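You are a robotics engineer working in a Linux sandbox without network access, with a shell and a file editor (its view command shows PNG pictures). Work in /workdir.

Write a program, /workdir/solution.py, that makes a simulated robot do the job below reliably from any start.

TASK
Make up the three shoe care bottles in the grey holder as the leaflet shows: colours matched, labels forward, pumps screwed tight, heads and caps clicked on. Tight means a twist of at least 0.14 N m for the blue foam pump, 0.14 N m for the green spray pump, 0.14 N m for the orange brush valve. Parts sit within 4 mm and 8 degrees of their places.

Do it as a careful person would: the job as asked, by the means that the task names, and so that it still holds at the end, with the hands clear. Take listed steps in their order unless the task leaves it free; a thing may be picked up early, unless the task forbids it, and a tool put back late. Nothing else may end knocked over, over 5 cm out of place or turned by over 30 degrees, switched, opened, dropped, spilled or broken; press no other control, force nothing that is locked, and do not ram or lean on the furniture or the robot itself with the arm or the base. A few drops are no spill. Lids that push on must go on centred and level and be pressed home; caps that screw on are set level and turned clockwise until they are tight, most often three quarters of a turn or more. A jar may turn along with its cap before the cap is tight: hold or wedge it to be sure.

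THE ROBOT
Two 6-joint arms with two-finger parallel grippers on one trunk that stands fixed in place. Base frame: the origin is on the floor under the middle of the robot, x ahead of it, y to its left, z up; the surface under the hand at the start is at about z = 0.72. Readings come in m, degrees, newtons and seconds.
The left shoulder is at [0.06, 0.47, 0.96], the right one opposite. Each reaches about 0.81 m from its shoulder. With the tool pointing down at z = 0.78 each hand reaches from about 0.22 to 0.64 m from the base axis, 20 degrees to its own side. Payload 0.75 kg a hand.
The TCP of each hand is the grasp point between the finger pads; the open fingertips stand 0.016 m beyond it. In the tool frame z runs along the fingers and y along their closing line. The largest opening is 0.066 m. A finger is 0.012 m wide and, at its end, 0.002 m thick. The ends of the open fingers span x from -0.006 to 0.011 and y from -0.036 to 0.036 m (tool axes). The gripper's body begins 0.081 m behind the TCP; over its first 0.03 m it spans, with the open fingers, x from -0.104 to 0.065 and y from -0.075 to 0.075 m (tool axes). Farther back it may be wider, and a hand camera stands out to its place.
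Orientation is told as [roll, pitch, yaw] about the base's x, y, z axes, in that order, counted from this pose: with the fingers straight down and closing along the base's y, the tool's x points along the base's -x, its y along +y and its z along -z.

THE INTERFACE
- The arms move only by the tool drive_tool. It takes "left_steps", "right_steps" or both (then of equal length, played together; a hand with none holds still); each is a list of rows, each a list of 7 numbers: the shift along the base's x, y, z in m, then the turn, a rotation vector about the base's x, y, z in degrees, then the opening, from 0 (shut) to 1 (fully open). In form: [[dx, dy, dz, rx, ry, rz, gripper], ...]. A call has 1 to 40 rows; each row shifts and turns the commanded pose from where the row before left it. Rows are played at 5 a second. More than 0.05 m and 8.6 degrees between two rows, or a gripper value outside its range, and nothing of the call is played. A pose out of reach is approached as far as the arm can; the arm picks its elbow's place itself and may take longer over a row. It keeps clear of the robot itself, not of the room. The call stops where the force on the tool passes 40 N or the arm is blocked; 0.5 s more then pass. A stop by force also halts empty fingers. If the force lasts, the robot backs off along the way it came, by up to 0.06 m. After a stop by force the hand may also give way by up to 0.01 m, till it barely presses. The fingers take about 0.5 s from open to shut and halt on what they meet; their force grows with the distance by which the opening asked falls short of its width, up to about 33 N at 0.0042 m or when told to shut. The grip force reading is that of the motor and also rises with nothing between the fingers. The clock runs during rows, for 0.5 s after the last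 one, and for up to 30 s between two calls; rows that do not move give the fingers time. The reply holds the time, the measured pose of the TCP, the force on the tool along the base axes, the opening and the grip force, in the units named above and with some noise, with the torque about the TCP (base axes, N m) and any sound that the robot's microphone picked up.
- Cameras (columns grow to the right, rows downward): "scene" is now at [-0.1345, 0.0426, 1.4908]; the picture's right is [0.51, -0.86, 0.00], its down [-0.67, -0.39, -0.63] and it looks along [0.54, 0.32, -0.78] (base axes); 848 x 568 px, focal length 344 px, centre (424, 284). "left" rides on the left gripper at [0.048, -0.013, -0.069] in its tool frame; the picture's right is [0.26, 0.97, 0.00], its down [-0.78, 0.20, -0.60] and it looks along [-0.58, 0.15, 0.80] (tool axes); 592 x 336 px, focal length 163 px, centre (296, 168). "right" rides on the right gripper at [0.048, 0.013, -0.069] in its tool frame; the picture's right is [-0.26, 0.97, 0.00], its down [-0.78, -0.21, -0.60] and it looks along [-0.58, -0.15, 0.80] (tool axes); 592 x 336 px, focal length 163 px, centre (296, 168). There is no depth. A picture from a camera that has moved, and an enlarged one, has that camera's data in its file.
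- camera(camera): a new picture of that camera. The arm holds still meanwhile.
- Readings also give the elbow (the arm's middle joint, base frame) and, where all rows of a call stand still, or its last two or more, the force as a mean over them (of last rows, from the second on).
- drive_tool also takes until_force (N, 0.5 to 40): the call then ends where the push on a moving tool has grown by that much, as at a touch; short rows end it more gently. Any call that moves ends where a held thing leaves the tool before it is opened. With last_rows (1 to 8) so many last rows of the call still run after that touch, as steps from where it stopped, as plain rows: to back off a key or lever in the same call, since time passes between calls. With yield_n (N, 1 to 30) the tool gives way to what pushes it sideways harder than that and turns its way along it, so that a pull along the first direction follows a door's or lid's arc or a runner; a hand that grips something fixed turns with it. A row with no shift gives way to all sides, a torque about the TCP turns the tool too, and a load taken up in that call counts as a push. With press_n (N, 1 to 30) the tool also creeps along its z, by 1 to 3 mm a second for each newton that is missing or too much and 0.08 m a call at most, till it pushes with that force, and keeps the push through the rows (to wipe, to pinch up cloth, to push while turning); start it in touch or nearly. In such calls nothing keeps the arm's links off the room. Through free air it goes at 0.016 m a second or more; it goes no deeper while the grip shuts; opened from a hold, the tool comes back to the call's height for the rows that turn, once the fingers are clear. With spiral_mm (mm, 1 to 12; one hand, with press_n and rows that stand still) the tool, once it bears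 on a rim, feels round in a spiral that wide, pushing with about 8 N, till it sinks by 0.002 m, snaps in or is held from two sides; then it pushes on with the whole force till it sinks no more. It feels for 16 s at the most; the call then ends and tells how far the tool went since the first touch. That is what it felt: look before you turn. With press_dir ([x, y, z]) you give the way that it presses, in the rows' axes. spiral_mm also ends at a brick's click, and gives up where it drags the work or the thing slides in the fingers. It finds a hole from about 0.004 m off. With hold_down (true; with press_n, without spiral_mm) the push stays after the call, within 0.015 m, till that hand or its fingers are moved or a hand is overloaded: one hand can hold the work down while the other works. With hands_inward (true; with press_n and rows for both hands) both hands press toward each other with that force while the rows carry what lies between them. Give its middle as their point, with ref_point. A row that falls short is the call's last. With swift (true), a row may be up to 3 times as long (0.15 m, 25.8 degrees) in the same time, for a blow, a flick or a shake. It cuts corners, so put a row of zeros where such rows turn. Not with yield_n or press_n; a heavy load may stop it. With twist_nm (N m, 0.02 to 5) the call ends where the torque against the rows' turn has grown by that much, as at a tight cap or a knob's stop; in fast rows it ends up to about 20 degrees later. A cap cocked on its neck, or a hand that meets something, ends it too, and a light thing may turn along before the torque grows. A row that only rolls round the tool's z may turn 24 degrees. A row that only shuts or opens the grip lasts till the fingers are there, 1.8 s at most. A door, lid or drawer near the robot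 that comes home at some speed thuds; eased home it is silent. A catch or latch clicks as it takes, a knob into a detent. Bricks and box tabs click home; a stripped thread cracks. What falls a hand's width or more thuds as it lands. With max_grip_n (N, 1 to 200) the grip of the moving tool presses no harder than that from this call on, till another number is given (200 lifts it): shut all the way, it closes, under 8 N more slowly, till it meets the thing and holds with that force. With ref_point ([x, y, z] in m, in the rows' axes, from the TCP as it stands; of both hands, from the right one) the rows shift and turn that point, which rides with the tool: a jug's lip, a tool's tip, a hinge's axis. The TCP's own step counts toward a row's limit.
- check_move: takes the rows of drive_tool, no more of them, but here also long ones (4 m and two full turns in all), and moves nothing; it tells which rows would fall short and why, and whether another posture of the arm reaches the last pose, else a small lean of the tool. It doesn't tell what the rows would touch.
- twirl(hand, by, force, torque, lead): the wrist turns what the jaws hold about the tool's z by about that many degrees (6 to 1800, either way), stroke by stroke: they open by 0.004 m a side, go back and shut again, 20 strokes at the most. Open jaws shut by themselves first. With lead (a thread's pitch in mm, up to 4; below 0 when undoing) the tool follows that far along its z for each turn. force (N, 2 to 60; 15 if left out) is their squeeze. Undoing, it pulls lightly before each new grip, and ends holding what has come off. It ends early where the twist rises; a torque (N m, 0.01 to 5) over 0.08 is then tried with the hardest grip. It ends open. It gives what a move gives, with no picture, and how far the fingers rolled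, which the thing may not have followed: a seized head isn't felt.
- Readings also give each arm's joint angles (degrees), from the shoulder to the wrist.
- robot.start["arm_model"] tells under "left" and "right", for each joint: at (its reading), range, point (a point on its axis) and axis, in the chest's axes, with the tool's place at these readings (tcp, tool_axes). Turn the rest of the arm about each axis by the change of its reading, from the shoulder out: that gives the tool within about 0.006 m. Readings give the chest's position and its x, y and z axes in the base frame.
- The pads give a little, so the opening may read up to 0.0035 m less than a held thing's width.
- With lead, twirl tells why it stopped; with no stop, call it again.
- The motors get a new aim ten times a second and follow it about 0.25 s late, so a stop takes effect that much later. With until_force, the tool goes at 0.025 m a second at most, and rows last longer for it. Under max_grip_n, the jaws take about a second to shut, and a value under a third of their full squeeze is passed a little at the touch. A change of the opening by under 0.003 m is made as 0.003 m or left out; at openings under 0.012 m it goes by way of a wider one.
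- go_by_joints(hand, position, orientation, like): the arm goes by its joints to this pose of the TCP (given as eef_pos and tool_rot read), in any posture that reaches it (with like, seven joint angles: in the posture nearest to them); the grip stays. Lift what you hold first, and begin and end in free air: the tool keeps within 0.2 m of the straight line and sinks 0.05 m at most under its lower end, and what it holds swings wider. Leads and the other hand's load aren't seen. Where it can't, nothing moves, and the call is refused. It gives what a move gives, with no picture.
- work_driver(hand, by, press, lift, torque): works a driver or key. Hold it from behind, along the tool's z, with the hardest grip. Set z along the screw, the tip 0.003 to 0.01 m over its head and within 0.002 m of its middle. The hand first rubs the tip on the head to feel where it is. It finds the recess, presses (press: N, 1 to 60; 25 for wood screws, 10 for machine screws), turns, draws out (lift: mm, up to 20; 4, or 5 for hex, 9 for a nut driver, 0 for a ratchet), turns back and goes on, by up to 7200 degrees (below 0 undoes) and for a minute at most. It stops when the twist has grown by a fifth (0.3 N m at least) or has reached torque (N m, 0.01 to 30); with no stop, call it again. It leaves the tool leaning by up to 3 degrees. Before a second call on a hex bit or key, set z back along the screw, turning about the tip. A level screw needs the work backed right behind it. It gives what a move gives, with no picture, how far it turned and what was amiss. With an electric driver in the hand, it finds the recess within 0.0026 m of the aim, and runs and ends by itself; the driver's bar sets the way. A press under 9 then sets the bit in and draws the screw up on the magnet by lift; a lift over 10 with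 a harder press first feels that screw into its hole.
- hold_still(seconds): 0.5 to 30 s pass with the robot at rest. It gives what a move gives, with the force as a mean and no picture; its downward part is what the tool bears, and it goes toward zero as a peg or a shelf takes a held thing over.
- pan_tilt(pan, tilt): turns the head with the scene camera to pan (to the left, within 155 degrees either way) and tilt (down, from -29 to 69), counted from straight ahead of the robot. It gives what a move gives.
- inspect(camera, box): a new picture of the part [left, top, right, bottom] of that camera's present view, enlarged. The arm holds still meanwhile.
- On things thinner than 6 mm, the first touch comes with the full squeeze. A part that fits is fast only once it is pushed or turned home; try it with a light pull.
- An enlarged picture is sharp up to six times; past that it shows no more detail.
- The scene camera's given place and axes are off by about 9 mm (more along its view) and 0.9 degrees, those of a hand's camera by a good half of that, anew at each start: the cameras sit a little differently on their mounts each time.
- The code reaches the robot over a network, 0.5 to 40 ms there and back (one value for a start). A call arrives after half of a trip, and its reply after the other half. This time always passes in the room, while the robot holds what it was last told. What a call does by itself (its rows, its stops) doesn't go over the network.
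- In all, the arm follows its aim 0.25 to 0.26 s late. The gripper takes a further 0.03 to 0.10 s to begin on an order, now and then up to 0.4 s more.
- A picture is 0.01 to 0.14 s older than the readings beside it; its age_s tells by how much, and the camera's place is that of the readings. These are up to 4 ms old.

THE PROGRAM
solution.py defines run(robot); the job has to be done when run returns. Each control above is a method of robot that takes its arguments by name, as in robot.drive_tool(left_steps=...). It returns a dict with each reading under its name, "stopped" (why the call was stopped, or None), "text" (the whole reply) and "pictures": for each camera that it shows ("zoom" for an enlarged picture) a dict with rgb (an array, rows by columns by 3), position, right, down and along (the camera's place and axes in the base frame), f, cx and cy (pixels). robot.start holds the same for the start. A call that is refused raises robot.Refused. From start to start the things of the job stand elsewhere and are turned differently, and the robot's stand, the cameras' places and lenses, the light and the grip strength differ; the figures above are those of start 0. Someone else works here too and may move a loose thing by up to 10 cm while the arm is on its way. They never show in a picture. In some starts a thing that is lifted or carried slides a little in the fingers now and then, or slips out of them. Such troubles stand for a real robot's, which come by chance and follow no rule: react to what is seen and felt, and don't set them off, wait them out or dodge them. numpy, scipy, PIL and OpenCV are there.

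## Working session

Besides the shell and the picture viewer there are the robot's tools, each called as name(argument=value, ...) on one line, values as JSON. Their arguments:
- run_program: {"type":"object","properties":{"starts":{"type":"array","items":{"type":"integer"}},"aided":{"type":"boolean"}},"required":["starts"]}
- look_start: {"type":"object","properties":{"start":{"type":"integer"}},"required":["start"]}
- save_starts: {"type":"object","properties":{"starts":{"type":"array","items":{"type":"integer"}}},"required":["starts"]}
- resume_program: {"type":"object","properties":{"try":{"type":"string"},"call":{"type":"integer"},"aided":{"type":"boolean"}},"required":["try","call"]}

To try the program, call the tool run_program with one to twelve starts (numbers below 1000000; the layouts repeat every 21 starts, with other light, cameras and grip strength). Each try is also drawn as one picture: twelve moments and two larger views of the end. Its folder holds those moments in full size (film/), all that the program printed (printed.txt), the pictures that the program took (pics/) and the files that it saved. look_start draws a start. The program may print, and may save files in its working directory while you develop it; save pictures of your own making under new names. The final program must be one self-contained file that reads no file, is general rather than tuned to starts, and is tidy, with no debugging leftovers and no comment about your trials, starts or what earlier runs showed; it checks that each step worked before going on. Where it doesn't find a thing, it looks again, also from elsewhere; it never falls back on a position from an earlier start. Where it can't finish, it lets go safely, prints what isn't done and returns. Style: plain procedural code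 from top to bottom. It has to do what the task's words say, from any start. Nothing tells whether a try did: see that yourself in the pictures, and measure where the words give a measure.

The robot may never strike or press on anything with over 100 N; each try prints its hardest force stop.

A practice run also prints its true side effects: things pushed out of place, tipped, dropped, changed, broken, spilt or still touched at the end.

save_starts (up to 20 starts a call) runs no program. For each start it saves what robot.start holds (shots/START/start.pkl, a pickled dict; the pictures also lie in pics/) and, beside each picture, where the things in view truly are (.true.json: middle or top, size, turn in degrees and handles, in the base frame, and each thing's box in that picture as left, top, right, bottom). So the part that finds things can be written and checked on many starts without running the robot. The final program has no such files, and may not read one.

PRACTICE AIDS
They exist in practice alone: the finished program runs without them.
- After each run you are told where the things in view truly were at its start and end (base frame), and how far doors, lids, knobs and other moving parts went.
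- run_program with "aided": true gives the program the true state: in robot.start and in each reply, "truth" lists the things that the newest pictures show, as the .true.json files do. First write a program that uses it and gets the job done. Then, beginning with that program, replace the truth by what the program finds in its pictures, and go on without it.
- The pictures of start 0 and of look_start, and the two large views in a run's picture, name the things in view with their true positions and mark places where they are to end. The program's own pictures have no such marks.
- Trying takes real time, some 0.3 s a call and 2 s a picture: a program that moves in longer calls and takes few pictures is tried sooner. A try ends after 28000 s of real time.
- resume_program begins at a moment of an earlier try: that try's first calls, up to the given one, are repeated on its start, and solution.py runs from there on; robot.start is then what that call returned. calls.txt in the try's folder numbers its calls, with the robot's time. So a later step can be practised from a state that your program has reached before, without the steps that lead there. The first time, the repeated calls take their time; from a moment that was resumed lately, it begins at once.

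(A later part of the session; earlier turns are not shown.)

```bash
cd /workdir; cat src/f_plan.py src/g_move.py
```

```text
# ---------------------------------------------------------------- planning

PAD = np.array([3.2, 0, 12]) * MM
FAR = 20 * MM
GAP = 3.5 * MM
BACK_OFF = 0.065
RISE = dict(bottle=0.05, pump=0.085, head=0.025, cap=0.04)
RELAY_COST = 2.5

# Where the pads may take a part: height on its axis and width (mm), cost, and whether it can be fitted so.
GRIP_PLACES = dict(bottle=[(56, 42, 0, True), (72, 42, 0.6, True)],
                   pump=[(9.5, 35.2, 0, True), (-10, 12.8, 1.5, False), (-32, 4.4, 3, False), (34, 6, 3.5, False)],
                   head=[(9, 21, 0, True)], cap=[(26, 34.4, 0, True)])

# What else stands at the bench, in the holder's axes (mm): tray, cloth, tins, tub, dryer, and the shelves of things round them.
BENCH = [((-160, 276, 0), (34, 474, 23)), ((54, -104, 0), (300, 152, 4)), ((152, -250, 0), (232, -170, 27)),
         ((105, 190, 0), (280, 315, 64)), ((55, -800, 10), (420, -303, 330)), ((85, -800, 320), (420, -290, 600)),
         ((22, -334, 57), (55, -321, 71)), ((22, -334, 189), (55, -321, 203)), ((108, -303, 0), (160, -282, 45)), ((55, 345, 0), (240, 490, 45)),
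         ((260, -290, 0), (500, 520, 240)), ((-200, 490, 0), (500, 800, 110))]
BENCH_DRUMS = [(102, -180, (0, 26, 38)), (22, -327.3, (57, 203, 6.5))]


def bench(holder):
    bodies = [thing("bench", pose=holder.pose, solids=[block(low, high)]) for low, high in BENCH]
    return bodies + [thing("bench", pose=holder.pose @ frame((x * MM, y * MM, 0)), solids=[drum(*size)]) for x, y, size in BENCH_DRUMS]


def skin(solids, spacing):
    """Points spread over the faces of some solids."""
    points = []
    for piece in solids:
        hull = ConvexHull(piece.points)
        for triangle in piece.points[hull.simplices]:
            count = int(2 * np.linalg.norm(np.ptp(triangle, axis=0)) / spacing) + 1
            shares = [(i, j, count - i - j) for i in range(count + 1) for j in range(count + 1 - i)]
            points.append(np.array(shares) / count @ triangle)
        points.insert(0, piece.points[hull.vertices])
    points = np.vstack(points)
    return points[np.unique(np.round(points / spacing), axis=0, return_index=True)[1]]


def hand_skin():
    """Points on the shut hand, how each moves as it opens, and the margin that each is to keep."""
    left, knuckle = finger_shape(0)[2:]
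    finger = np.vstack([left.points, skin([left], 4.5 * MM), skin([knuckle], 9 * MM)])
    rest = skin(hand_shape(FULL_OPENING)[4:], 11 * MM)
    points = np.vstack([finger, finger * (1, -1, 1), rest])
    slide = np.outer(np.repeat([0.5, -0.5, 0], [len(finger), len(finger), len(rest)]), (0, 1, 0))
    return points, slide, np.interp(points[:, 2], (-0.15, -0.07, 0.016), (5 * MM, 3 * MM, 0.3 * MM))


HAND_POINTS, HAND_SLIDE, HAND_MARGINS = hand_skin()


def obstacles(cell, *but):
    return [body for body in placed(cell) + cell.bench if body not in but]


def clearance(points, bodies, margins=0.0, floor=TABLE_Z):
    """For each set of points, how far it keeps from the table and the bodies, up to FAR."""
    flat = points.reshape(-1, 3)
    least = flat[:, 2] - floor
    reach = FAR + np.max(margins)
    if len(flat):
        columns, low, high = flat.T.copy(), flat.min(0), flat.max(0)
    for body in bodies if len(flat) else []:
        extent = carry(body.pose, hull_points(body))
        near, (start, end) = slice(None), (extent.min(0) - reach, extent.max(0) + reach)
        if np.any(start > high) or np.any(end < low):
            continue
        near = np.flatnonzero((columns[2] < end[2]) & (columns[1] > start[1]) & (columns[1] < end[1]))
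        near = near[(columns[0, near] > start[0]) & (columns[0, near] < end[0])]
        local = carry(inverse(body.pose), flat[near])
        for piece in body.solids:
            least[near] = np.minimum(least[near], (piece.planes[:, :3] @ local.T + piece.planes[:, 3:]).max(0))
    return np.minimum((least.reshape(points.shape[:-1]) - margins).min(-1), FAR)


def hand_clearance(tools, openings, bodies, floor=TABLE_Z):
    openings = np.broadcast_to(openings, len(tools))
    return np.concatenate([clearance(carry(tools[k:k + 100], HAND_POINTS + openings[k:k + 100, None, None] * HAND_SLIDE),
                                     bodies, HAND_MARGINS, floor) for k in range(0, len(tools) or 1, 100)])


def posture_room(arm, q):
    """How far the joints are from their stops, and the hand's far camera from the forearm (an angle)."""
    chain = links(arm, q)
    camera = carry(chain.tool, np.array([(-0.111, 0, -0.153), (-0.06, 0, -0.153), (0.066, 0, -0.104)])) - chain.places[..., 3:4, :]
    return np.minimum(joint_room(q), angle_between(camera, -chain.axes[..., 3:4, :]).min(-1) - 22 * DEG)


def grips_of(part):
    """The ways to take a part: tool poses in its axes, by grip and by the headings round it that are alike."""
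    faces, turns = (range(0, 360, 90), [0]) if part.kind == "bottle" else ([0], range(0, 360, 15))
    rows = [(height * MM, width * MM, cost + 0.8 * (lean < 0), fits, lean * DEG, face * DEG)
            for height, width, cost, fits in GRIP_PLACES[part.kind] for lean in range(-140, 141, 10) for face in faces]
    height, width, cost, fits, lean, face = map(np.array, zip(*rows))
    tools = tool_pose(np.outer(height, UP)[:, None], face[:, None] + np.array(turns) * DEG, lean[:, None]) @ frame(-PAD)
    alone = thing(part.kind, part.colour, frame())
    keep = hand_clearance(tools[:, 0], width + 2 * GAP, [alone], -1) > 1.5 * MM
    return Record(tools=tools[keep], width=width[keep], cost=cost[keep], fits=fits[keep], lean=lean[keep])


def hold_costs(arm, grips, pose, rise, bodies=None, wanted=True):
    """What it costs to come in, take a part at this pose and lift it (or the reverse), by grip and heading.

    Without bodies only the arm's reach counts.
    """
    tools = pose @ grips.tools
    ends = np.stack([tools, tools @ frame((0, 0, -BACK_OFF)), shifted(tools, rise * UP)])
    q = joints_to_reach(arm, ends)
    room = np.where(np.abs(q - q[0]).max((0, -1)) < 40 * DEG, posture_room(arm, q).min(0), -1)
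    slope = np.abs(tools[..., 2, 1])
    costs = 1.5 * np.exp(-room.clip(0) / (6 * DEG)) + 0.8 * (1 + tools[..., 2, 2]) + 3 * slope ** 2 + grips.cost[:, None]
    alive = np.nonzero((room > 2.5 * DEG) & (tools[..., 2, 2] < 0.1) & (slope < 0.75) & np.reshape(wanted, (-1, 1)))
    least = np.full(len(alive[0]), FAR)
    for back, lift in ((0, 0), (1, 0), (0.25, 0), (0.6, 0), (0, 0.3), (0, 1)) if bodies is not None else ():
        moved = shifted(tools[alive] @ frame((0, 0, -back * BACK_OFF)), lift * rise * UP)
        openings = grips.width[alive[0]] + (0 if lift else 2 * GAP)
        least = np.minimum(least, hand_clearance(moved, openings, bodies, TABLE_Z - 1.5 * MM) - 3 * MM * back)
        alive, least = tuple(index[least > 0] for index in alive), least[least > 0]
    result = np.full(costs.shape, np.inf)
    result[alive] = costs[alive] + 2.5 * np.exp(-least / (2.5 * MM))
    return result


def free_spots(cell, part, bodies):
    """Poses on the open table where a part could be put down, each with a cost."""
    spots = carry(cell.holder.pose, np.mgrid[-0.175:0:0.025, -0.46:0.25:0.025, 0:1].reshape(3, -1).T)
    if part.kind == "pump":
        axes = about(2, np.arange(0, 360, 30) * DEG) @ about(1, np.pi / 2)
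    else:
        axes = about(2, np.arange(0, 360, 15 if part.kind == "bottle" else 360) * DEG)
    centre = part.solids[0].middle
    lift = ((centre - hull_points(part)) @ axes[0, 2]).max()
    poses = frame(spots[:, None] + lift * UP - axes @ centre, axes)
    halo = np.vstack([ring(0.008, 0.04, 16), ring(0.008, 0.02, 8)])
    tip = carry(poses, hull_points(part)[hull_points(part)[:, 2].argmin()] * (0, 0, 1) * np.array([[0.6], [1.0]]))
    room = clearance(spots[:, None] + halo, bodies, floor=0)[:, None]
    costs = np.where(room > -8 * MM, 1.0 - room / FAR, np.inf) + np.where(clearance(tip, bodies, floor=0) > 12 * MM, 0, np.inf)
    return poses, costs


def best_hold(start, end):
    """The cheapest arm and grip that serve at both ends, from two lists of hold costs."""
    total = np.array([a.min(1) + b.min(1) for a, b in zip(start, end)])
    arm, grip = np.unravel_index(total.argmin(), total.shape)
    return Record(cost=total[arm, grip], arm=arm, grip=grip, start=start[arm][grip].argmin(), end=end[arm][grip].argmin())


def plan_move(cell, part, goal=None, keep_clear=()):
    """How to take a part to its goal, or to a free spot from which that is easier. None if there is no way.

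    Without a goal it is to go to a free spot that is clear of the further bodies, too.
    """
    grips, bodies, rise = part.grips, obstacles(cell, part), RISE[part.kind]
    start = [hold_costs(arm, grips, part.pose, 0.04, bodies) for arm in cell.arms]
    for arm, grip, turned in part.failed:
        start[arm][grip, turned] += 1.5
    if not np.isfinite(start).any():
        return None
    best = Record(cost=np.inf)
    if goal is not None:
        end = [hold_costs(arm, grips, goal, rise, bodies, grips.fits) for arm in cell.arms]
        best = best_hold(start, end)
        best.pose, best.final = goal, True
        if best.cost < RELAY_COST + np.min(start) + np.min(end) + 1.5:
            return best if np.isfinite(best.cost) else None
    bodies = bodies + list(keep_clear)
    poses, costs = free_spots(cell, part, bodies)
    spots = poses[:, 0, :3, 3]
    distances = np.array([np.linalg.norm(spots[:, :2] - arm.shoulder[:2], axis=1) for arm in cell.arms])
    strain = (np.maximum(distances - 0.48, 0) / 0.1) ** 2
    usable = [np.min(start, axis=(1, 2)), np.min(end, axis=(1, 2)) if goal is not None else np.zeros(2)]
    merit = costs.min(1) + sum((strain + each[:, None]).min(0) for each in usable) + 0.5 * np.linalg.norm(spots - core(part), axis=1)
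    options = []
    for _ in range(5):
        spot = merit.argmin()
        merit[np.linalg.norm(spots - spots[spot], axis=1) < 0.06] = np.inf
        options += [(poses[spot, k], costs[spot, k]) for k in np.flatnonzero(np.isfinite(costs[spot]))]

    def by_way_of(pose, cost, around):
        wanted = [np.isfinite(each).any(1) for each in start]
        wanted = wanted if goal is None else [w | np.isfinite(each).any(1) for w, each in zip(wanted, end)]
        there = [hold_costs(arm, grips, pose, 0.04, around, w | (goal is None)) for arm, w in zip(cell.arms, wanted)]
        plan = best_hold(start, there)
        onward = np.min(there) if goal is None else best_hold(there, end).cost
        plan.cost, plan.pose, plan.final = plan.cost + cost + RELAY_COST + min(onward, 20), pose, False
        return plan

    bounds = [by_way_of(*option, None).cost for option in options]
    for k in np.argsort(bounds)[:8]:
        if bounds[k] + 0.7 < best.cost:
            best = min(best, by_way_of(*options[k], bodies), key=lambda plan: plan.cost)
    return best if np.isfinite(best.cost) else None


def raised(arm, q, angle):
    """The joints with the hand lifted from the shoulder, and still pointing the same way."""
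    tool, wrist = links(arm, q).tool, links(arm, q - angle * (np.arange(6) == 1)).places[3]
    lifted = joints_for(arm, frame(wrist + tool[:3, 2] * HAND_LENGTH, tool[:3, :3]))
    return np.clip(lifted, JOINT_LOW, JOINT_HIGH) if np.abs(lifted - q).max() < 50 * DEG else q - angle * (np.arange(6) == 1)


def plan_path(cell, arm, goal, opening):
    """A clear path of joint angles to the goal, which keeps a held bottle upright. None if there is none."""
    bodies = obstacles(cell, arm.load) + [hand_body(other_arm(cell, arm), 20)] + limb_bodies(other_arm(cell, arm))
    best, best_merit = None, 0
    for first, last in sorted(itertools.product((0, 5, 11, 19, 30), repeat=2), key=lambda pair: max(pair) + sum(pair)):
        nodes = np.array([arm.q, raised(arm, arm.q, first * DEG), raised(arm, goal, last * DEG), goal])
        marks = np.r_[0, np.cumsum(np.abs(np.diff(nodes, axis=0) * (1, 1.4, 1, 0.45, 0.6, 0.3)).max(1) + 1e-6)]
        pace = (2.4 if arm.load is not None else 3.4) * DEG
        path, fine = (np.array([np.interp(shares * marks[-1], marks, joint) for joint in nodes.T]).T
                      for shares in (eased(int(marks[-1] / pace) + 3), np.linspace(0, 1, int(marks[-1] / DEG) + 2)))
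        if arm.load is not None and arm.load.kind == "bottle":
            path[:-1], fine = keep_upright(arm, path[:-1]), keep_upright(arm, fine)
        chain = links(arm, fine + arm.state[ZEROS])
        tools = np.array([true_tool(arm, q) for q in fine])
        forearm = np.linspace(chain.places[:, 2], chain.places[:, 3], 8, axis=1)
        least = np.minimum(hand_clearance(tools, opening, bodies), clearance(forearm, bodies, 0.045))
        if arm.load is not None:
            least = np.minimum(least, clearance(carry(tools @ arm.in_hand, arm.load.skin), bodies))
        travelled = np.r_[0, np.cumsum(np.linalg.norm(np.diff(tools[:, :3, 3], axis=0), axis=1) + 0.1 * np.abs(np.diff(fine, axis=0)).max(1))]
        allowed = np.minimum(0.9 * FAR, np.minimum(least[0] + 0.15 * travelled, least[-1] + 0.15 * (travelled[-1] - travelled)))
        smooth = np.abs(np.diff(np.vstack([arm.q, path]), axis=0)).max() < 25 * DEG
        room = posture_room(arm, fine)
        if smooth and room.min() >= min(room[0], room[-1], 0) - 1 * DEG:
            if np.all(least >= allowed - 1 * MM):
                return path
            merit = (least - np.minimum(allowed - 1 * MM, 3 * MM)).min()
            best, best_merit = (path, merit) if merit > best_merit else (best, best_merit)
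    return best


def keep_upright(arm, path):
    """The path with the hand turned about the wrist so that its load stands plumb."""
    tools = np.array([true_tool(arm, q) for q in path])
    tilts = Rotation.from_rotvec(np.cross((tools @ arm.in_hand)[:, :3, 2], UP)).as_matrix()
    wrists = carry(tools, (0, 0, -HAND_LENGTH))
    return joints_to_reach(arm, frame(wrists, tilts @ tools[:, :3, :3]) @ frame((0, 0, HAND_LENGTH)))


# ---------------------------------------------------------------- getting about and surveying

class Trouble(Exception):
    """A step did not work."""


def travel(cell, arm, goal, opening=None, alone=True):
    """Takes an arm to joint angles by a clear path; alone, it first sends the other arm out of its way."""
    if alone and np.abs(other_arm(cell, arm).q - rest_joints(other_arm(cell, arm))).max() > 6 * DEG:
        retire(cell, other_arm(cell, arm))
    opening = arm.opening if opening is None else opening
    for _ in range(3):
        miss = twist_between(links(arm, arm.q).tool, links(arm, goal).tool)
        if np.linalg.norm(miss[:3]) < 12 * MM and np.linalg.norm(miss[3:]) < 4 * DEG and opening == arm.opening:
            return
        path = plan_path(cell, arm, goal, arm.width if arm.load is not None else opening)
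        if path is None:
            raise Trouble("no clear path")
        arm.opening = opening
        stopped = follow(cell, arm, path)
        if stopped and stopped != FELL_SHORT:
            raise Trouble(stopped)
    raise Trouble(FELL_SHORT)


def retire(cell, arm):
    travel(cell, arm, rest_joints(arm), alone=False)


def rest_joints(arm):
    return joints_for(arm, tool_pose((0.28, 0.5 * arm.side, 1.03)))


def bench_views(cell):
    """Enlarged views from the head of all the places where parts may be."""
    return [take_view(cell, None, carry(cell.holder.pose, corners((x, y, 0.035), (0.11, 0.16, 0.035))))
            for x in (-0.14, 0.06) for y in (0.26, -0.02, -0.3)]


def viewpoint(cell, points, normals):
    """The arm and joint angles, well above everything, from which a hand's camera sees most of the points."""
    options, bodies = [], obstacles(cell)
    for arm in cell.arms:
        draw, count = cell.random.uniform, 3000
        places = points[cell.random.integers(len(points), size=count)] * (1, 1, 0) + draw((-0.2, -0.2, 0.87), (0.15, 0.2, 0.95), (count, 3))
        tools = tool_pose(places, draw(-np.pi, np.pi, count), draw(0, 50 * DEG, count), draw(-np.pi, np.pi, count))
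        q = joints_to_reach(arm, tools)
        cameras = tools @ true_mount(arm)
        local = carry(inverse(cameras), points)
        sights = cameras[:, None, :3, 3] - points
        framed = np.all(np.abs(local[..., :2]) * arm.lens.f < 0.42 * arm.lens.size * local[..., 2:], axis=-1)
        worth = framed * np.clip(np.sum(sights * normals, -1) / np.sum(sights ** 2, -1) - 1, 0, 1.5)
        toll = 0.03 * np.abs(q - arm.q).max(1) + 0.1 * (np.abs(arm.q - rest_joints(arm)).max() < 6 * DEG)
        order = np.argsort(-worth.sum(1) * (1 - toll) * (posture_room(arm, q) > 6 * DEG))[:60]
        order = order[(posture_room(arm, q[order]) > 6 * DEG) & (hand_clearance(tools[order], FULL_OPENING, bodies, 0.825) > 0.9 * FAR)]
        for k in order[:20]:
            lens = Record(**{**vars(arm.lens), "pose": cameras[k], "screens": [finger_body(tools[k], FULL_OPENING)]})
            options.append((worth[k] @ clear_sight(lens, points, bodies) * (1 - toll[k]), arm, q[k]))
    if not options:
        raise Trouble("no place to look from")
    return max(options, key=lambda option: option[0])[1:]


def look_from_above(cell, points, normals):
    """Views of the points from a hand, brought to a good place for it."""
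    arm, goal = viewpoint(cell, points, normals)
    travel(cell, arm, goal, FULL_OPENING)
    views = [take_view(cell, arm)]
    seen = clear_sight(views[0], points, obstacles(cell))
    if seen.any():
        views.append(take_view(cell, arm, np.vstack([corners(point, 0.03) for point in points[seen]])))
    return views if refine(cell, views) else []


def calibrate_arm(cell, arm):
    """Measures where the hand and its camera truly are, from views of the bench."""
    y = arm.side * np.clip(arm.side * cell.holder.pose[1, 3] + 0.12, 0.1, 0.4)
    poses = [tool_pose((0.33, y, 0.97), -0.3 * arm.side, 0.1), tool_pose((0.38, y - 0.06 * arm.side, 0.93), -0.9 * arm.side, 0.4),
             tool_pose((0.3, y, 0.93), 0.3 * arm.side, 0.2), tool_pose((0.36, y + 0.08 * arm.side, 0.95), -0.6 * arm.side, 0.3)]
    mounted, fitted = False, 0
    for pose in poses:
        travel(cell, arm, joints_to_reach(arm, pose), FULL_OPENING)
        view = take_view(cell, arm)
        if not mounted:
            mounted = calibrate_mount(arm, view)
            view.pose = arm.tool @ true_mount(arm)
        fitted += mounted and refine(cell, [view])
        if fitted == 2:
            return
    raise Trouble(f"the {arm.name} hand's camera could not be calibrated")


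def search_for(cell, parts, views):
    """Looks for the parts in the views, then with the hands wherever the table has not been seen."""
    table = carry(cell.holder.pose, np.mgrid[-0.21:0.14:0.02, -0.44:0.28:0.02, 0.012:1].reshape(3, -1).T)
    table = table[clearance(table[:, None], [cell.holder, cell.rack] + cell.bench, floor=0) > 5 * MM]
    unseen = table
    for attempt in range(12):
        for part in parts:
            if part.pose is None:
                find(cell, part, views, fallen=attempt > 2)
        if all(part.pose is not None for part in parts):
            return
        for view in views:
            unseen = unseen[~clear_sight(view, unseen, obstacles(cell)) | (np.linalg.norm(unseen - view.pose[:3, 3], axis=1) > (0.35 if view.arm else 2))]
        unseen = unseen if len(unseen) > 2 else table
        views = look_from_above(cell, unseen, UP)
    raise Trouble("not found: " + ", ".join(part.name for part in parts if part.pose is None))


def read_labels(cell, views):
    """Turns each bottle's pose so that its -x face is the labelled one, looking round them as needed."""
    counts = {bottle: np.zeros((4, 2)) for bottle in cell.parts if bottle.kind == "bottle" and not bottle.labelled}
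    for _ in range(8):
        points, normals = [], []
        for bottle in list(counts):
            counts[bottle] += sum(label_evidence(bottle, view, obstacles(cell, bottle)) for view in views)
            seen, white = counts[bottle].T
            labelled, bare = (white >= 6) & (white > 0.6 * seen), (seen >= 10) & (white < 0.15 * seen)
            log("label", bottle.name, counts[bottle].astype(int).tolist())  #DBG
            if labelled.sum() == 1 or bare.sum() == 3:
                face = labelled.argmax() if labelled.sum() == 1 else bare.argmin()
                bottle.pose, bottle.labelled = bottle.pose @ frame(axes=about(2, face * np.pi / 2)), True
                del counts[bottle]
                continue
            for face in bottle.pose @ frame(axes=about(2, np.flatnonzero(~bare | bare.all()) * np.pi / 2)):
                points += list(carry(face, np.array([(-22, -8, 25), (-22, 8, 25), (-22, 0, 70)]) * MM))
                normals += [-face[:3, 0]] * 3
        if not counts:
            return
        views = look_from_above(cell, np.array(points), np.array(normals))
    raise Trouble("the labels could not be made out")


def survey(cell):
    """Finds the holder and the parts, and calibrates the cameras and arms against them."""
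    for arm in cell.arms:
        goal = rest_joints(arm)
        follow(cell, arm, arm.q + np.outer(eased(int(np.abs(goal - arm.q).max() / (3.5 * DEG)) + 3), goal - arm.q))
    for pan in (6, 18, -8):
        cell.robot.pan_tilt(pan=pan, tilt=52)
        picture = cell.robot.camera(camera="scene")["pictures"]["scene"]
        cell.lens = lens_of(picture)
        if find_holder(cell, view_from(cell, None, picture)):
            views = bench_views(cell)
            if calibrate_scene(cell, views):
                break
    else:
        raise Trouble("the holder was not found")
    cell.bench = bench(cell.holder)
    for part in sorted(cell.parts, key=lambda part: ("bottle", "cap", "pump", "head").index(part.kind)):
        find(cell, part, views)
    refine(cell, views)
    for arm in cell.arms[::-1]:
        calibrate_arm(cell, arm)
    search_for(cell, cell.parts, views)
    read_labels(cell, views)


def make_cell(robot):
    robot = Spy(robot)  #DBG
    parts = [thing(kind, colour) for kind in ("bottle", "pump", "head", "cap") for colour in COLOURS]
    for part in parts:
        part.grips, part.skin, part.failed, part.labelled = grips_of(part), skin(part.solids, 5 * MM), [], False
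    cell = Record(robot=robot, arms=[make_arm(robot.start, "left", 1), make_arm(robot.start, "right", -1)],
                  holder=thing("holder"), rack=thing("rack"), bench=[], parts=parts, random=np.random.default_rng(0))
    take_readings(cell, robot.start)
    return cell
```

```bash
cd /workdir; cat src/h_handle.py; cat exph.py exp6.py exp8.py exp9.py; cat debug.py
```

```text
# ---------------------------------------------------------------- taking and placing

SEAT_HEIGHT = dict(bottle=5.7 * MM, pump=89 * MM, head=29 * MM, cap=18 * MM)
PARENT = dict(pump="bottle", head="pump", cap="pump")


def part_named(cell, kind, colour):
    return next(part for part in cell.parts if (part.kind, part.colour) == (kind, colour))


def parent_of(cell, part):
    return part_named(cell, PARENT[part.kind], part.colour) if part.kind in PARENT else cell.holder


def seat_of(cell, part, above=0.0):
    """Where a part is to end, or a height above that."""
    across = 0.075 * (1 - COLOURS.index(part.colour)) if part.kind == "bottle" else 0
    return parent_of(cell, part).pose @ frame((0, across, SEAT_HEIGHT[part.kind] + above))


def tool_for(arm, pose, like=None):
    """The tool pose that gives the load this pose; a round load is turned to keep the tool like another pose."""
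    turns = np.arange(0, 360, 360 if arm.load.kind == "bottle" else 0.25) * DEG
    tools = pose @ frame(axes=about(2, turns)) @ inverse(arm.in_hand)
    return tools[np.einsum("nij,ij->n", tools[:, :3, :3], (arm.tool if like is None else like)[:3, :3]).argmax()]


def watch_place(cell, worker, points):
    """Joint angles at which the idle hand's camera sees the points from the side of the working hand's."""
    arm, count, draw = other_arm(cell, worker), 8000, cell.random.uniform
    bearing, dip, distance = draw(-np.pi, np.pi, count), draw(5 * DEG, 55 * DEG, count), draw(0.2, 0.55, count)
    axes = about(2, bearing) @ about(1, np.pi / 2 + dip)
    askew = about(2, draw(-np.pi, np.pi, count)) @ about(0, draw(-0.45, 0.3, count)) @ about(1, draw(-0.3, 0.3, count))
    cameras = frame(points.mean(0) - axes[..., 2] * distance[:, None], axes @ askew)
    tools = cameras @ inverse(true_mount(arm))
    q = joints_to_reach(arm, tools)
    own = heading(points.mean(0) - (worker.tool @ true_mount(worker))[:3, 3])
    worth = (0.25 + np.abs(np.sin(bearing - own))) * np.cos(dip) / (0.25 + distance) * (1 - 0.06 * np.abs(q - arm.q).max(1))
    usable = np.flatnonzero((posture_room(arm, q) > 6 * DEG) & (tools[:, 2, 3] > 0.84) & (tools[:, 2, 2] < 0.1))
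    order = usable[np.argsort(-worth[usable])][:300]
    keep_off = obstacles(cell) + [hand_body(worker, 45)] + limb_bodies(worker)
    screens = obstacles(cell, worker.load, parent_of(cell, worker.load)) + [hand_body(worker)] + limb_bodies(worker)
    options = []
    for k in order[hand_clearance(tools[order], FULL_OPENING, keep_off, 0.8) > 0.9 * FAR][::3][:50]:
        lens = Record(**{**vars(arm.lens), "pose": cameras[k], "screens": [finger_body(tools[k], FULL_OPENING)]})
        options.append((worth[k] * clear_sight(lens, points, screens).mean() ** 2, k))
    log("watch", len(usable), *[np.array([w, int(bearing[k] / DEG), int(dip[k] / DEG), distance[k]]) for w, k in sorted(options)[::-1][:2]], "own", int(own / DEG))  #DBG
    return [q[k] for _, k in sorted(options)[::-1][:6]]


def post_watcher(cell, worker, points):
    """Brings the idle hand to where it can watch the points, if there is such a place."""
    arm = other_arm(cell, worker)
    for goal in watch_place(cell, worker, points):
        if plan_path(cell, arm, goal, FULL_OPENING) is not None:
            travel(cell, arm, goal, FULL_OPENING, alone=False)
            refine(cell, [take_view(cell, arm)])
            return


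def watch(cell, part, points):
    """Looks closely at a part and the points, from both hands."""
    points = np.vstack([points, carry(part.pose, part.solids[0].points)])
    points = points.mean(0) + 1.25 * (points - points.mean(0))
    return refine(cell, [take_view(cell, arm, points) for arm in cell.arms], [part])


def take(cell, part, plan):
    arm, grip, width = cell.arms[plan.arm], part.grips.tools[plan.grip, plan.start], part.grips.width[plan.grip]
    openings = np.minimum(width + 2 * GAP + np.arange(6, -1, -1) * 3 * MM, FULL_OPENING)
    tools = part.pose @ grip @ frame(np.outer((0, 0.02, 0.04), -UP))
    rooms = np.array([hand_clearance(tools, each, obstacles(cell, part), 0.7).min() for each in openings])
    opening = openings[np.minimum(rooms, (openings - width) / 2).argmax()]
    travel(cell, arm, joints_to_reach(arm, part.pose @ grip @ frame((0, 0, -BACK_OFF))), opening)
    refine(cell, [take_view(cell, arm)], [part])
    near = (carry(inverse(grip), part.skin)[:, 2].min() - 22 * MM).clip(-0.05, -0.015)
    move_straight(cell, arm, part.pose @ grip @ frame((0, 0, near)))
    refine(cell, [take_view(cell, arm)], [part])
    log("near", round(near, 3), tw(twist_between(part.pose @ grip @ frame((0, 0, near)), arm.tool)), "opening", opening)  #DBG
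    move_straight(cell, arm, part.pose @ grip)
    settle(cell, arm, part.pose @ grip, PAD, 0.8 * MM)
    log("at grip", tw(twist_between(part.pose @ grip, arm.tool)))  #DBG
    set_opening(cell, arm, 0, max_grip_n=200)
    in_hand = inverse(arm.tool) @ part.pose
    centre = carry(in_hand, carry(grip, PAD))
    axis = in_hand[:3, 0 if part.kind == "bottle" and abs(in_hand[1, 0]) < 0.5 else 1]
    square = swing(in_hand[:3, 2], in_hand[:3, 2] * (1, 0, 1))
    if part.kind == "bottle":
        square = swing(square @ axis, square @ axis * (1, 0, 1)) @ square
    arm.load, arm.in_hand = part, motion(np.r_[0, -centre[1], 0, turn_vector(square)], centre) @ in_hand
    move_straight(cell, arm, shifted(arm.tool, 0.04 * UP))
    refine(cell, [take_view(cell, arm)], [part])
    log("in hand", tw(twist_between(inverse(grip), arm.in_hand)))  #DBG
    arm.grip_width = arm.width
    return arm


def let_go(cell, arm, back=BACK_OFF):
    arm.load = None
    set_opening(cell, arm, min(arm.width + 2 * GAP + 2 * MM, FULL_OPENING))
    move_straight(cell, arm, arm.tool @ frame((0, 0, -back)))


def put_down(cell, arm, pose, like):
    part = arm.load
    travel(cell, arm, joints_to_reach(arm, tool_for(arm, shifted(pose, 0.03 * UP), like)))
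    refine(cell, [take_view(cell, arm)], [part])
    move_straight(cell, arm, tool_for(arm, shifted(pose, -3 * MM * UP)), 0.006, free=False)
    log("put down", tw(twist_between(pose, part.pose))[:3])  #DBG
    let_go(cell, arm)
    part.pose = motion(np.r_[0, 0, 0, turn_vector(swing(part.pose[:3, 2], part.pose[:3, 2] * ((1, 1, 0) if part.kind == "pump" else UP)))], core(part)) @ part.pose
    part.pose = shifted(part.pose, (TABLE_Z - carry(part.pose, hull_points(part))[:, 2].min()) * UP)
    refine(cell, [take_view(cell, arm)], [part])


def off_seat(cell, part, point=(0, 0, 0)):
    """How far a point of a part's axis is off its place on the seat, and how far the part leans."""
    local = inverse(seat_of(cell, part)) @ part.pose
    return carry(local, point) - point, angle_between(local[:3, 2], UP)


def line_up(cell, arm, above, points, within, end=0.0):
    """Brings the load to a height above its seat, with a place on its axis plumb over the seat."""
    part = arm.load
    for _ in range(4):
        settle(cell, arm, tool_for(arm, seat_of(cell, part, above)), carry(arm.in_hand, end * UP), 0.85 * within)
        seen = watch(cell, part, points)
        miss, lean = off_seat(cell, part, end * UP)
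        log("line up", (miss / MM).round(2), round(lean / DEG, 2), "calls", cell.robot.n)  #DBG
        if seen and np.linalg.norm(miss[:2]) < within and lean < 1.8 * DEG:
            return True
    return False


def plan_stroke(cell, pump):
    """The arm, and its tool poses in the pump's axes, for the best clockwise stroke on the collar."""
    bodies, best = obstacles(cell, pump, parent_of(cell, pump)), Record(merit=0)
    headings = -np.arange(0, 720, 4) * DEG
    for arm, lean in itertools.product(cell.arms, np.array([0, 10, -10, 15, -15, 20, -20, 25, -25, 30, -30, 35, 40, 50]) * DEG):
        grips = tool_pose(0.0095 * UP, headings, lean) @ frame(-PAD)
        tools = frame(pump.pose[:3, 3]) @ grips
        q = joints_to_reach(arm, np.stack([tools, tools @ frame((0, 0, -0.05))]))
        good = (posture_room(arm, q).min(0) > 4 * DEG) & np.r_[True, np.abs(np.diff(q[0], axis=0)).max(1) < 9 * DEG]
        if good.sum() * 4 > best.merit:
            good[good] = hand_clearance(tools[good], 0.0352 + 2 * GAP, bodies) > 4 * MM
        runs = np.split(np.arange(len(good)), np.flatnonzero(~good))
        run = max(runs, key=len)[1:]
        run = run[max(len(run) - 46, 0) // 2:][:46]
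        merit = 4 * len(run) * np.cos(lean) ** 4
        if merit > best.merit:
            best = Record(merit=merit, arm=arm, grips=grips[run], lean=lean)
    return best
def bring(cell,part):
    for n in range(4):
        plan=plan_move(cell,part,seat_of(cell,part)); log('PLAN',part.name,round(plan.cost,1),'arm',plan.arm,'lean',round(part.grips.lean[plan.grip]/DEG),'w',part.grips.width[plan.grip],plan.final)
        arm=take(cell,part,plan); compare(cell,'lifted',[part]); like=plan.pose@part.grips.tools[plan.grip,plan.end]
        if plan.final: return arm,like
        put_down(cell,arm,plan.pose,like); compare(cell,'put',[part])
def lower(cell,arm,h,step=.004):
    part=arm.load; move_straight(cell,arm,tool_for(arm,seat_of(cell,part,h)),step,free=False); m=off_seat(cell,part); log('down',h,m[0]/MM,round(m[1]/DEG,2),'F',arm.force); return m[0][2]
def renew(cell):
    for p in cell.parts: p.solids,p.marks=shape_of(p.kind,p.colour); p.grips=grips_of(p)
    return cell
def bring(cell,part):
    for n in range(4):
        plan=plan_move(cell,part,seat_of(cell,part)); log('PLAN',part.name,round(plan.cost,1),'arm',plan.arm,'lean',round(part.grips.lean[plan.grip]/DEG),'w',part.grips.width[plan.grip],plan.final)
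        arm=take(cell,part,plan); compare(cell,'lifted',[part]); like=plan.pose@part.grips.tools[plan.grip,plan.end]
        if plan.final: return arm,like
        put_down(cell,arm,plan.pose,like); compare(cell,'put',[part])
def run(robot):
    cell=make_cell(robot); survey(cell); compare(cell,'survey')
    checkpoint(cell,'survey')
    for part in cell.parts[:3]:
        arm,like=bring(cell,part)
        travel(cell,arm,joints_to_reach(arm,tool_for(arm,seat_of(cell,part,RISE['bottle']),like)))
        pts=carry(seat_of(cell,part,.04),corners(0,np.array([.021,.021,.006])))
        post_watcher(cell,arm,pts); watch(cell,part,pts); compare(cell,'hover',[part]); checkpoint(cell,'hover')
        for n in range(4):
            line_up(cell,arm,.0385,pts,.35*MM); compare(cell,'lined',[part])
            move_straight(cell,arm,tool_for(arm,seat_of(cell,part,.028)),.003,free=False); m=off_seat(cell,part); log('down',m[0]/MM,m[1]/DEG); compare(cell,'down',[part])
            if m[0][2]<.031: break
            move_straight(cell,arm,tool_for(arm,seat_of(cell,part,.042)),.005,free=False)
        else: return
        for h in (.012,-.002,-.006):
            move_straight(cell,arm,tool_for(arm,seat_of(cell,part,h)),.005,free=False); m=off_seat(cell,part); log('down',h,m[0]/MM,m[1]/DEG)
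        compare(cell,'bottom',[part])
        let_go(cell,arm); part.pose=seat_of(cell,part); watch(cell,part,pts); compare(cell,'placed',[part]); log('seat',off_seat(cell,part)[0]/MM)
        retire(cell,other_arm(cell,arm)); checkpoint(cell,'placed')
def run(robot):
    if isinstance(robot,globals().get('Mock',int)):
        cell=make_cell(robot); survey(cell)
        for a,b in zip(cell.parts[:3],robot.parts): a.pose=seat_of(cell,a); b.pose=robot.seat(b)
    else: cell=renew(restore(robot,'015_start19',249))
    for part in cell.parts[3:6]:
        arm,like=bring(cell,part); bottle=parent_of(cell,part)
        travel(cell,arm,joints_to_reach(arm,tool_for(arm,seat_of(cell,part,.09),like)))
        pts=carry(bottle.pose,corners(np.array([0,0,.098]),np.array([.018,.018,.012])))
        post_watcher(cell,arm,pts); watch(cell,part,pts); compare(cell,'hover',[part]); checkpoint(cell,'hover')
        line_up(cell,arm,.086,pts,2.5*MM,-.064)
        lower(cell,arm,.04,.008); watch(cell,part,pts); lower(cell,arm,.018)
        line_up(cell,arm,.016,pts,.9*MM); compare(cell,'lined',[part]); checkpoint(cell,'lined')
        for h in (.01,.005,0,-.005): lower(cell,arm,h)
        watch(cell,part,pts); compare(cell,'down',[part]); log('seat',off_seat(cell,part)[0]/MM); checkpoint(cell,'down')
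        let_go(cell,arm); watch(cell,part,pts); compare(cell,'placed',[part]); m=off_seat(cell,part); log('seat',m[0]/MM,m[1]/DEG)
        retire(cell,other_arm(cell,arm)); checkpoint(cell,'placed')
def run(robot):
    cell=renew(restore(robot,'019_start19',350))
    for pump,force,extra in ((cell.parts[3],200,4),(cell.parts[4],10,4)):
        S=plan_stroke(cell,pump); arm=S.arm; log('STROKE',arm.name,S.lean/DEG,len(S.grips)*4)
        base=frame(pump.pose[:3,3]); T=base@S.grips
        travel(cell,arm,joints_to_reach(arm,T[0]@frame((0,0,-.05))),.05); refine(cell,[take_view(cell,arm)],[pump])
        base=frame(pump.pose[:3,3]); T=base@S.grips; move_straight(cell,arm,T[0]); hard=0; y0=None
        for n in range(5):
            settle(cell,arm,T[0],PAD,1*MM); set_opening(cell,arm,0,max_grip_n=force); log('GRIP',n,arm.width,cell.reply[arm.name+'_grasp_force'])
            for k in range(1,len(T)-2,3):
                path=joints_to_reach(arm,shifted(T[k:k+3],-.002*UP)); aims,lead=led_aims(arm,path); st=play(cell,arm,np.vstack([aims,aims[-1],aims[-1]]))
                t=true_things(cell).get(pump.name); ch=links(arm,arm.q); tw5=ch.axes[5]@arm.torque
                log('S',n,4*(k+2),'yaw',t and t['yaw'],'z',t and t['centre'][2],'tilt',t and t['tilt'],'lag',((path[-1]-arm.q)/DEG).round(1),'pos',((carry(arm.tool,PAD)-carry(T[0],PAD))/MM).round(1),'F',arm.force,'Tz',arm.torque[2],'t5 %.2f'%tw5,st or '')
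                hard+=abs(path[-1,5]-arm.q[5])>1.3*DEG
                if hard>=extra or st: break
            set_opening(cell,arm,.045)
            if hard>=extra or st: break
            follow(cell,arm,joints_to_reach(arm,T[:k+3][::-1][::2])); follow(cell,arm,joints_to_reach(arm,T[0]))
        move_straight(cell,arm,arm.tool@frame((0,0,-.05))); refine(cell,[take_view(cell,arm)],[pump]); compare(cell,'screwed',[pump]); log('seat',off_seat(cell,pump)[0]/MM)
    checkpoint(cell,'screwed')
import pickle, time as _time
np.set_printoptions(precision=2, suppress=True, linewidth=170, formatter={'float': lambda v: '%g' % round(v, 2)})
_LOG = []
def log(*a):
    if not _LOG: _LOG.append(open('log.txt', 'w', buffering=1))
    print(*a, file=_LOG[0])
def tw(t): return np.r_[t[:3] / MM, t[3:] / DEG].round(1)
KNOWN = ('time:', 'chest ', 'head pan') + tuple(a + '_' + b for a in ('left', 'right') for b in ('eef_pos', 'tool_rot', 'ft_force', 'wrist_torque', 'width', 'grasp_force', 'joint angles', 'elbow', 'mean force')) + ('left joints allow', 'right joints allow')
def trace(cell, arm, what, n, options):
    r = cell.reply
    extra = [l for l in r['text'].splitlines() if not l.startswith(KNOWN)]
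    log(f"  #{cell.robot.n} {r['time']:6.1f} {arm.name[0]} {n:2d}", (arm.tool[:3, 3] / MM).round(1), 'w%.1f' % (arm.width / MM), 'g', r[arm.name + '_grasp_force'], 'F', arm.force, 'T', arm.torque, options or '', r['stopped'] or '', *extra)
class Spy:
    def __init__(self, robot, n=0): self.robot, self.n, self.start, self.Refused, self.moves = robot, n, robot.start, robot.Refused, []
    def __getattr__(self, name):
        def call(**k):
            r = getattr(self.robot, name)(**k); self.n += 1
            if name == 'drive_tool':
                with open('moves.pkl', 'ab') as f: pickle.dump((self.n, k, {a: b for a, b in r.items() if a not in ('truth', 'pictures')}), f)
            return r
        return call
import sys, types
_m = types.ModuleType('recmod'); _m.Record = Record; Record.__module__ = 'recmod'; sys.modules['recmod'] = _m
def checkpoint(cell, name=''):
    spy = cell.robot; cell.robot = None
    pickle.dump(cell, open(f'cp{spy.n}.pkl', 'wb')); cell.robot = spy; log('CHECKPOINT', spy.n, name)
def restore(robot, run, n):
    cell = pickle.load(open(f'/workdir/runs/{run}/cp{n}.pkl', 'rb')); cell.robot = Spy(robot, n); return cell
def overlay(view, bodies, others=[], k=1, reach=1.5):
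    im = cv2.resize(view.rgb, None, fx=k, fy=k, interpolation=cv2.INTER_CUBIC)[..., ::-1].copy()
    e = edge_residuals(view, bodies, others, reach)
    for p, m, s in zip(e.pixels, e.miss, e.scale):
        col = (255, 0, 255) if np.isnan(m) else (0, 255, 255) if abs(m) < max(1.2, .6 * s) else (0, 0, 255)
        x, y = np.round((p + .5) * k - .5).astype(int); im[max(y, 0):y + 2, max(x, 0):x + 2] = col
    return im
def grid(ims, cols, path='/workdir/v/a.png'):
    h = max(i.shape[0] for i in ims); w = max(i.shape[1] for i in ims); o = []
    for i in ims:
        c = np.zeros((h, w, 3), 'uint8'); c[:i.shape[0], :i.shape[1]] = i; o.append(c)
    while len(o) % cols: o.append(np.zeros_like(o[0]))
    cv2.imwrite(path, np.vstack([np.hstack(o[i:i + cols]) for i in range(0, len(o), cols)]))
def short(b): return (b.colour[0] if b.colour else '') + b.kind[0].upper() + ('o' if b.kind == 'holder' else '')
def note_fit(cell, views, shown, result, hands, head, movers):
    cell.fits = getattr(cell, 'fits', 0) + 1
    big = [f"{short(b)}{tw(m.twist)}" for b, m in zip(shown, movers) if np.abs(tw(m.twist)).max() > 0.7]
    log(f"FIT {cell.fits}", *[f"{a.name[0]}{tw(h.twist)}" for a, h in hands.items()], 's%s' % tw(head.twist) if head.members else '', ' '.join(f"{short(b)}:{int(a)}/{int(n)}" for b, a, n in zip(shown, result.agreed, result.expected) if n > 0), *big)
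    if getattr(cell, 'draw', True): grid([overlay(v, shown) for v in views], 2 if len(views) < 5 else 3, f'fit{cell.fits:03d}.jpg')
def note_guess(cell, part, own, result, k):
    log('  guess', part.name, 'view', k, (core(part) / MM).round(0), part.pose[:3, 2], 'own %.2f' % own.share[0], 'all %d/%d' % (result.agreed[0], result.expected[0]))
def true_things(cell):
    truth = cell.robot.camera(camera='scene').get('truth') or []; out = {}
    for t in truth:
        n = t['name']; c = [k for k in COLOURS if k in n]
        kind = 'bottle' if 'bottle' in n else 'cap' if 'cap' in n else 'head' if ('head' in n or 'button' in n) else 'pump' if ('pump' in n or 'valve' in n) else None
        if c and kind and 'size' in t and not (kind == 'bottle' and t['size'][2] > 0.11): out[c[0] + ' ' + kind] = t
        if n == 'yellow tray': out['H'] = np.array([t['centre'][0] + .063, t['centre'][1] - .375, .72])
    return out
def compare(cell, tag='', only=None):
    T = true_things(cell)
    if 'H' in T: cell.H = T['H']
    if not hasattr(cell, 'H'): return T
    out = []
    for p in only or cell.parts:
        t = T.get(p.name)
        if t and p.pose is not None:
            h = hull_points(p); mid = carry(inverse(cell.holder.pose) @ p.pose, (h.max(0) + h.min(0)) / 2)
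            e = f"{short(p)}{((mid - (np.array(t['centre']) - cell.H)) / MM).round(1)}"
            if p.kind == 'bottle': e += 'y%.0f' % (wrap(heading((inverse(cell.holder.pose) @ p.pose)[:3, 0]) - (t['yaw'] + 90) * DEG) / DEG)
            if only: e += f" true{((np.array(t['centre']) - cell.H) / MM).round(1)} yaw{t['yaw']} tilt{t['tilt']} mine tilt%.1f" % (np.arccos(p.pose[2, 2]) / DEG)
            out.append(e)
    log('TRUTH', tag, *out); return T
def snap(cell, name, arm=None, points=None):
    v = take_view(cell, arm, points); cv2.imwrite(name + '.jpg', v.rgb[..., ::-1]); return v
```

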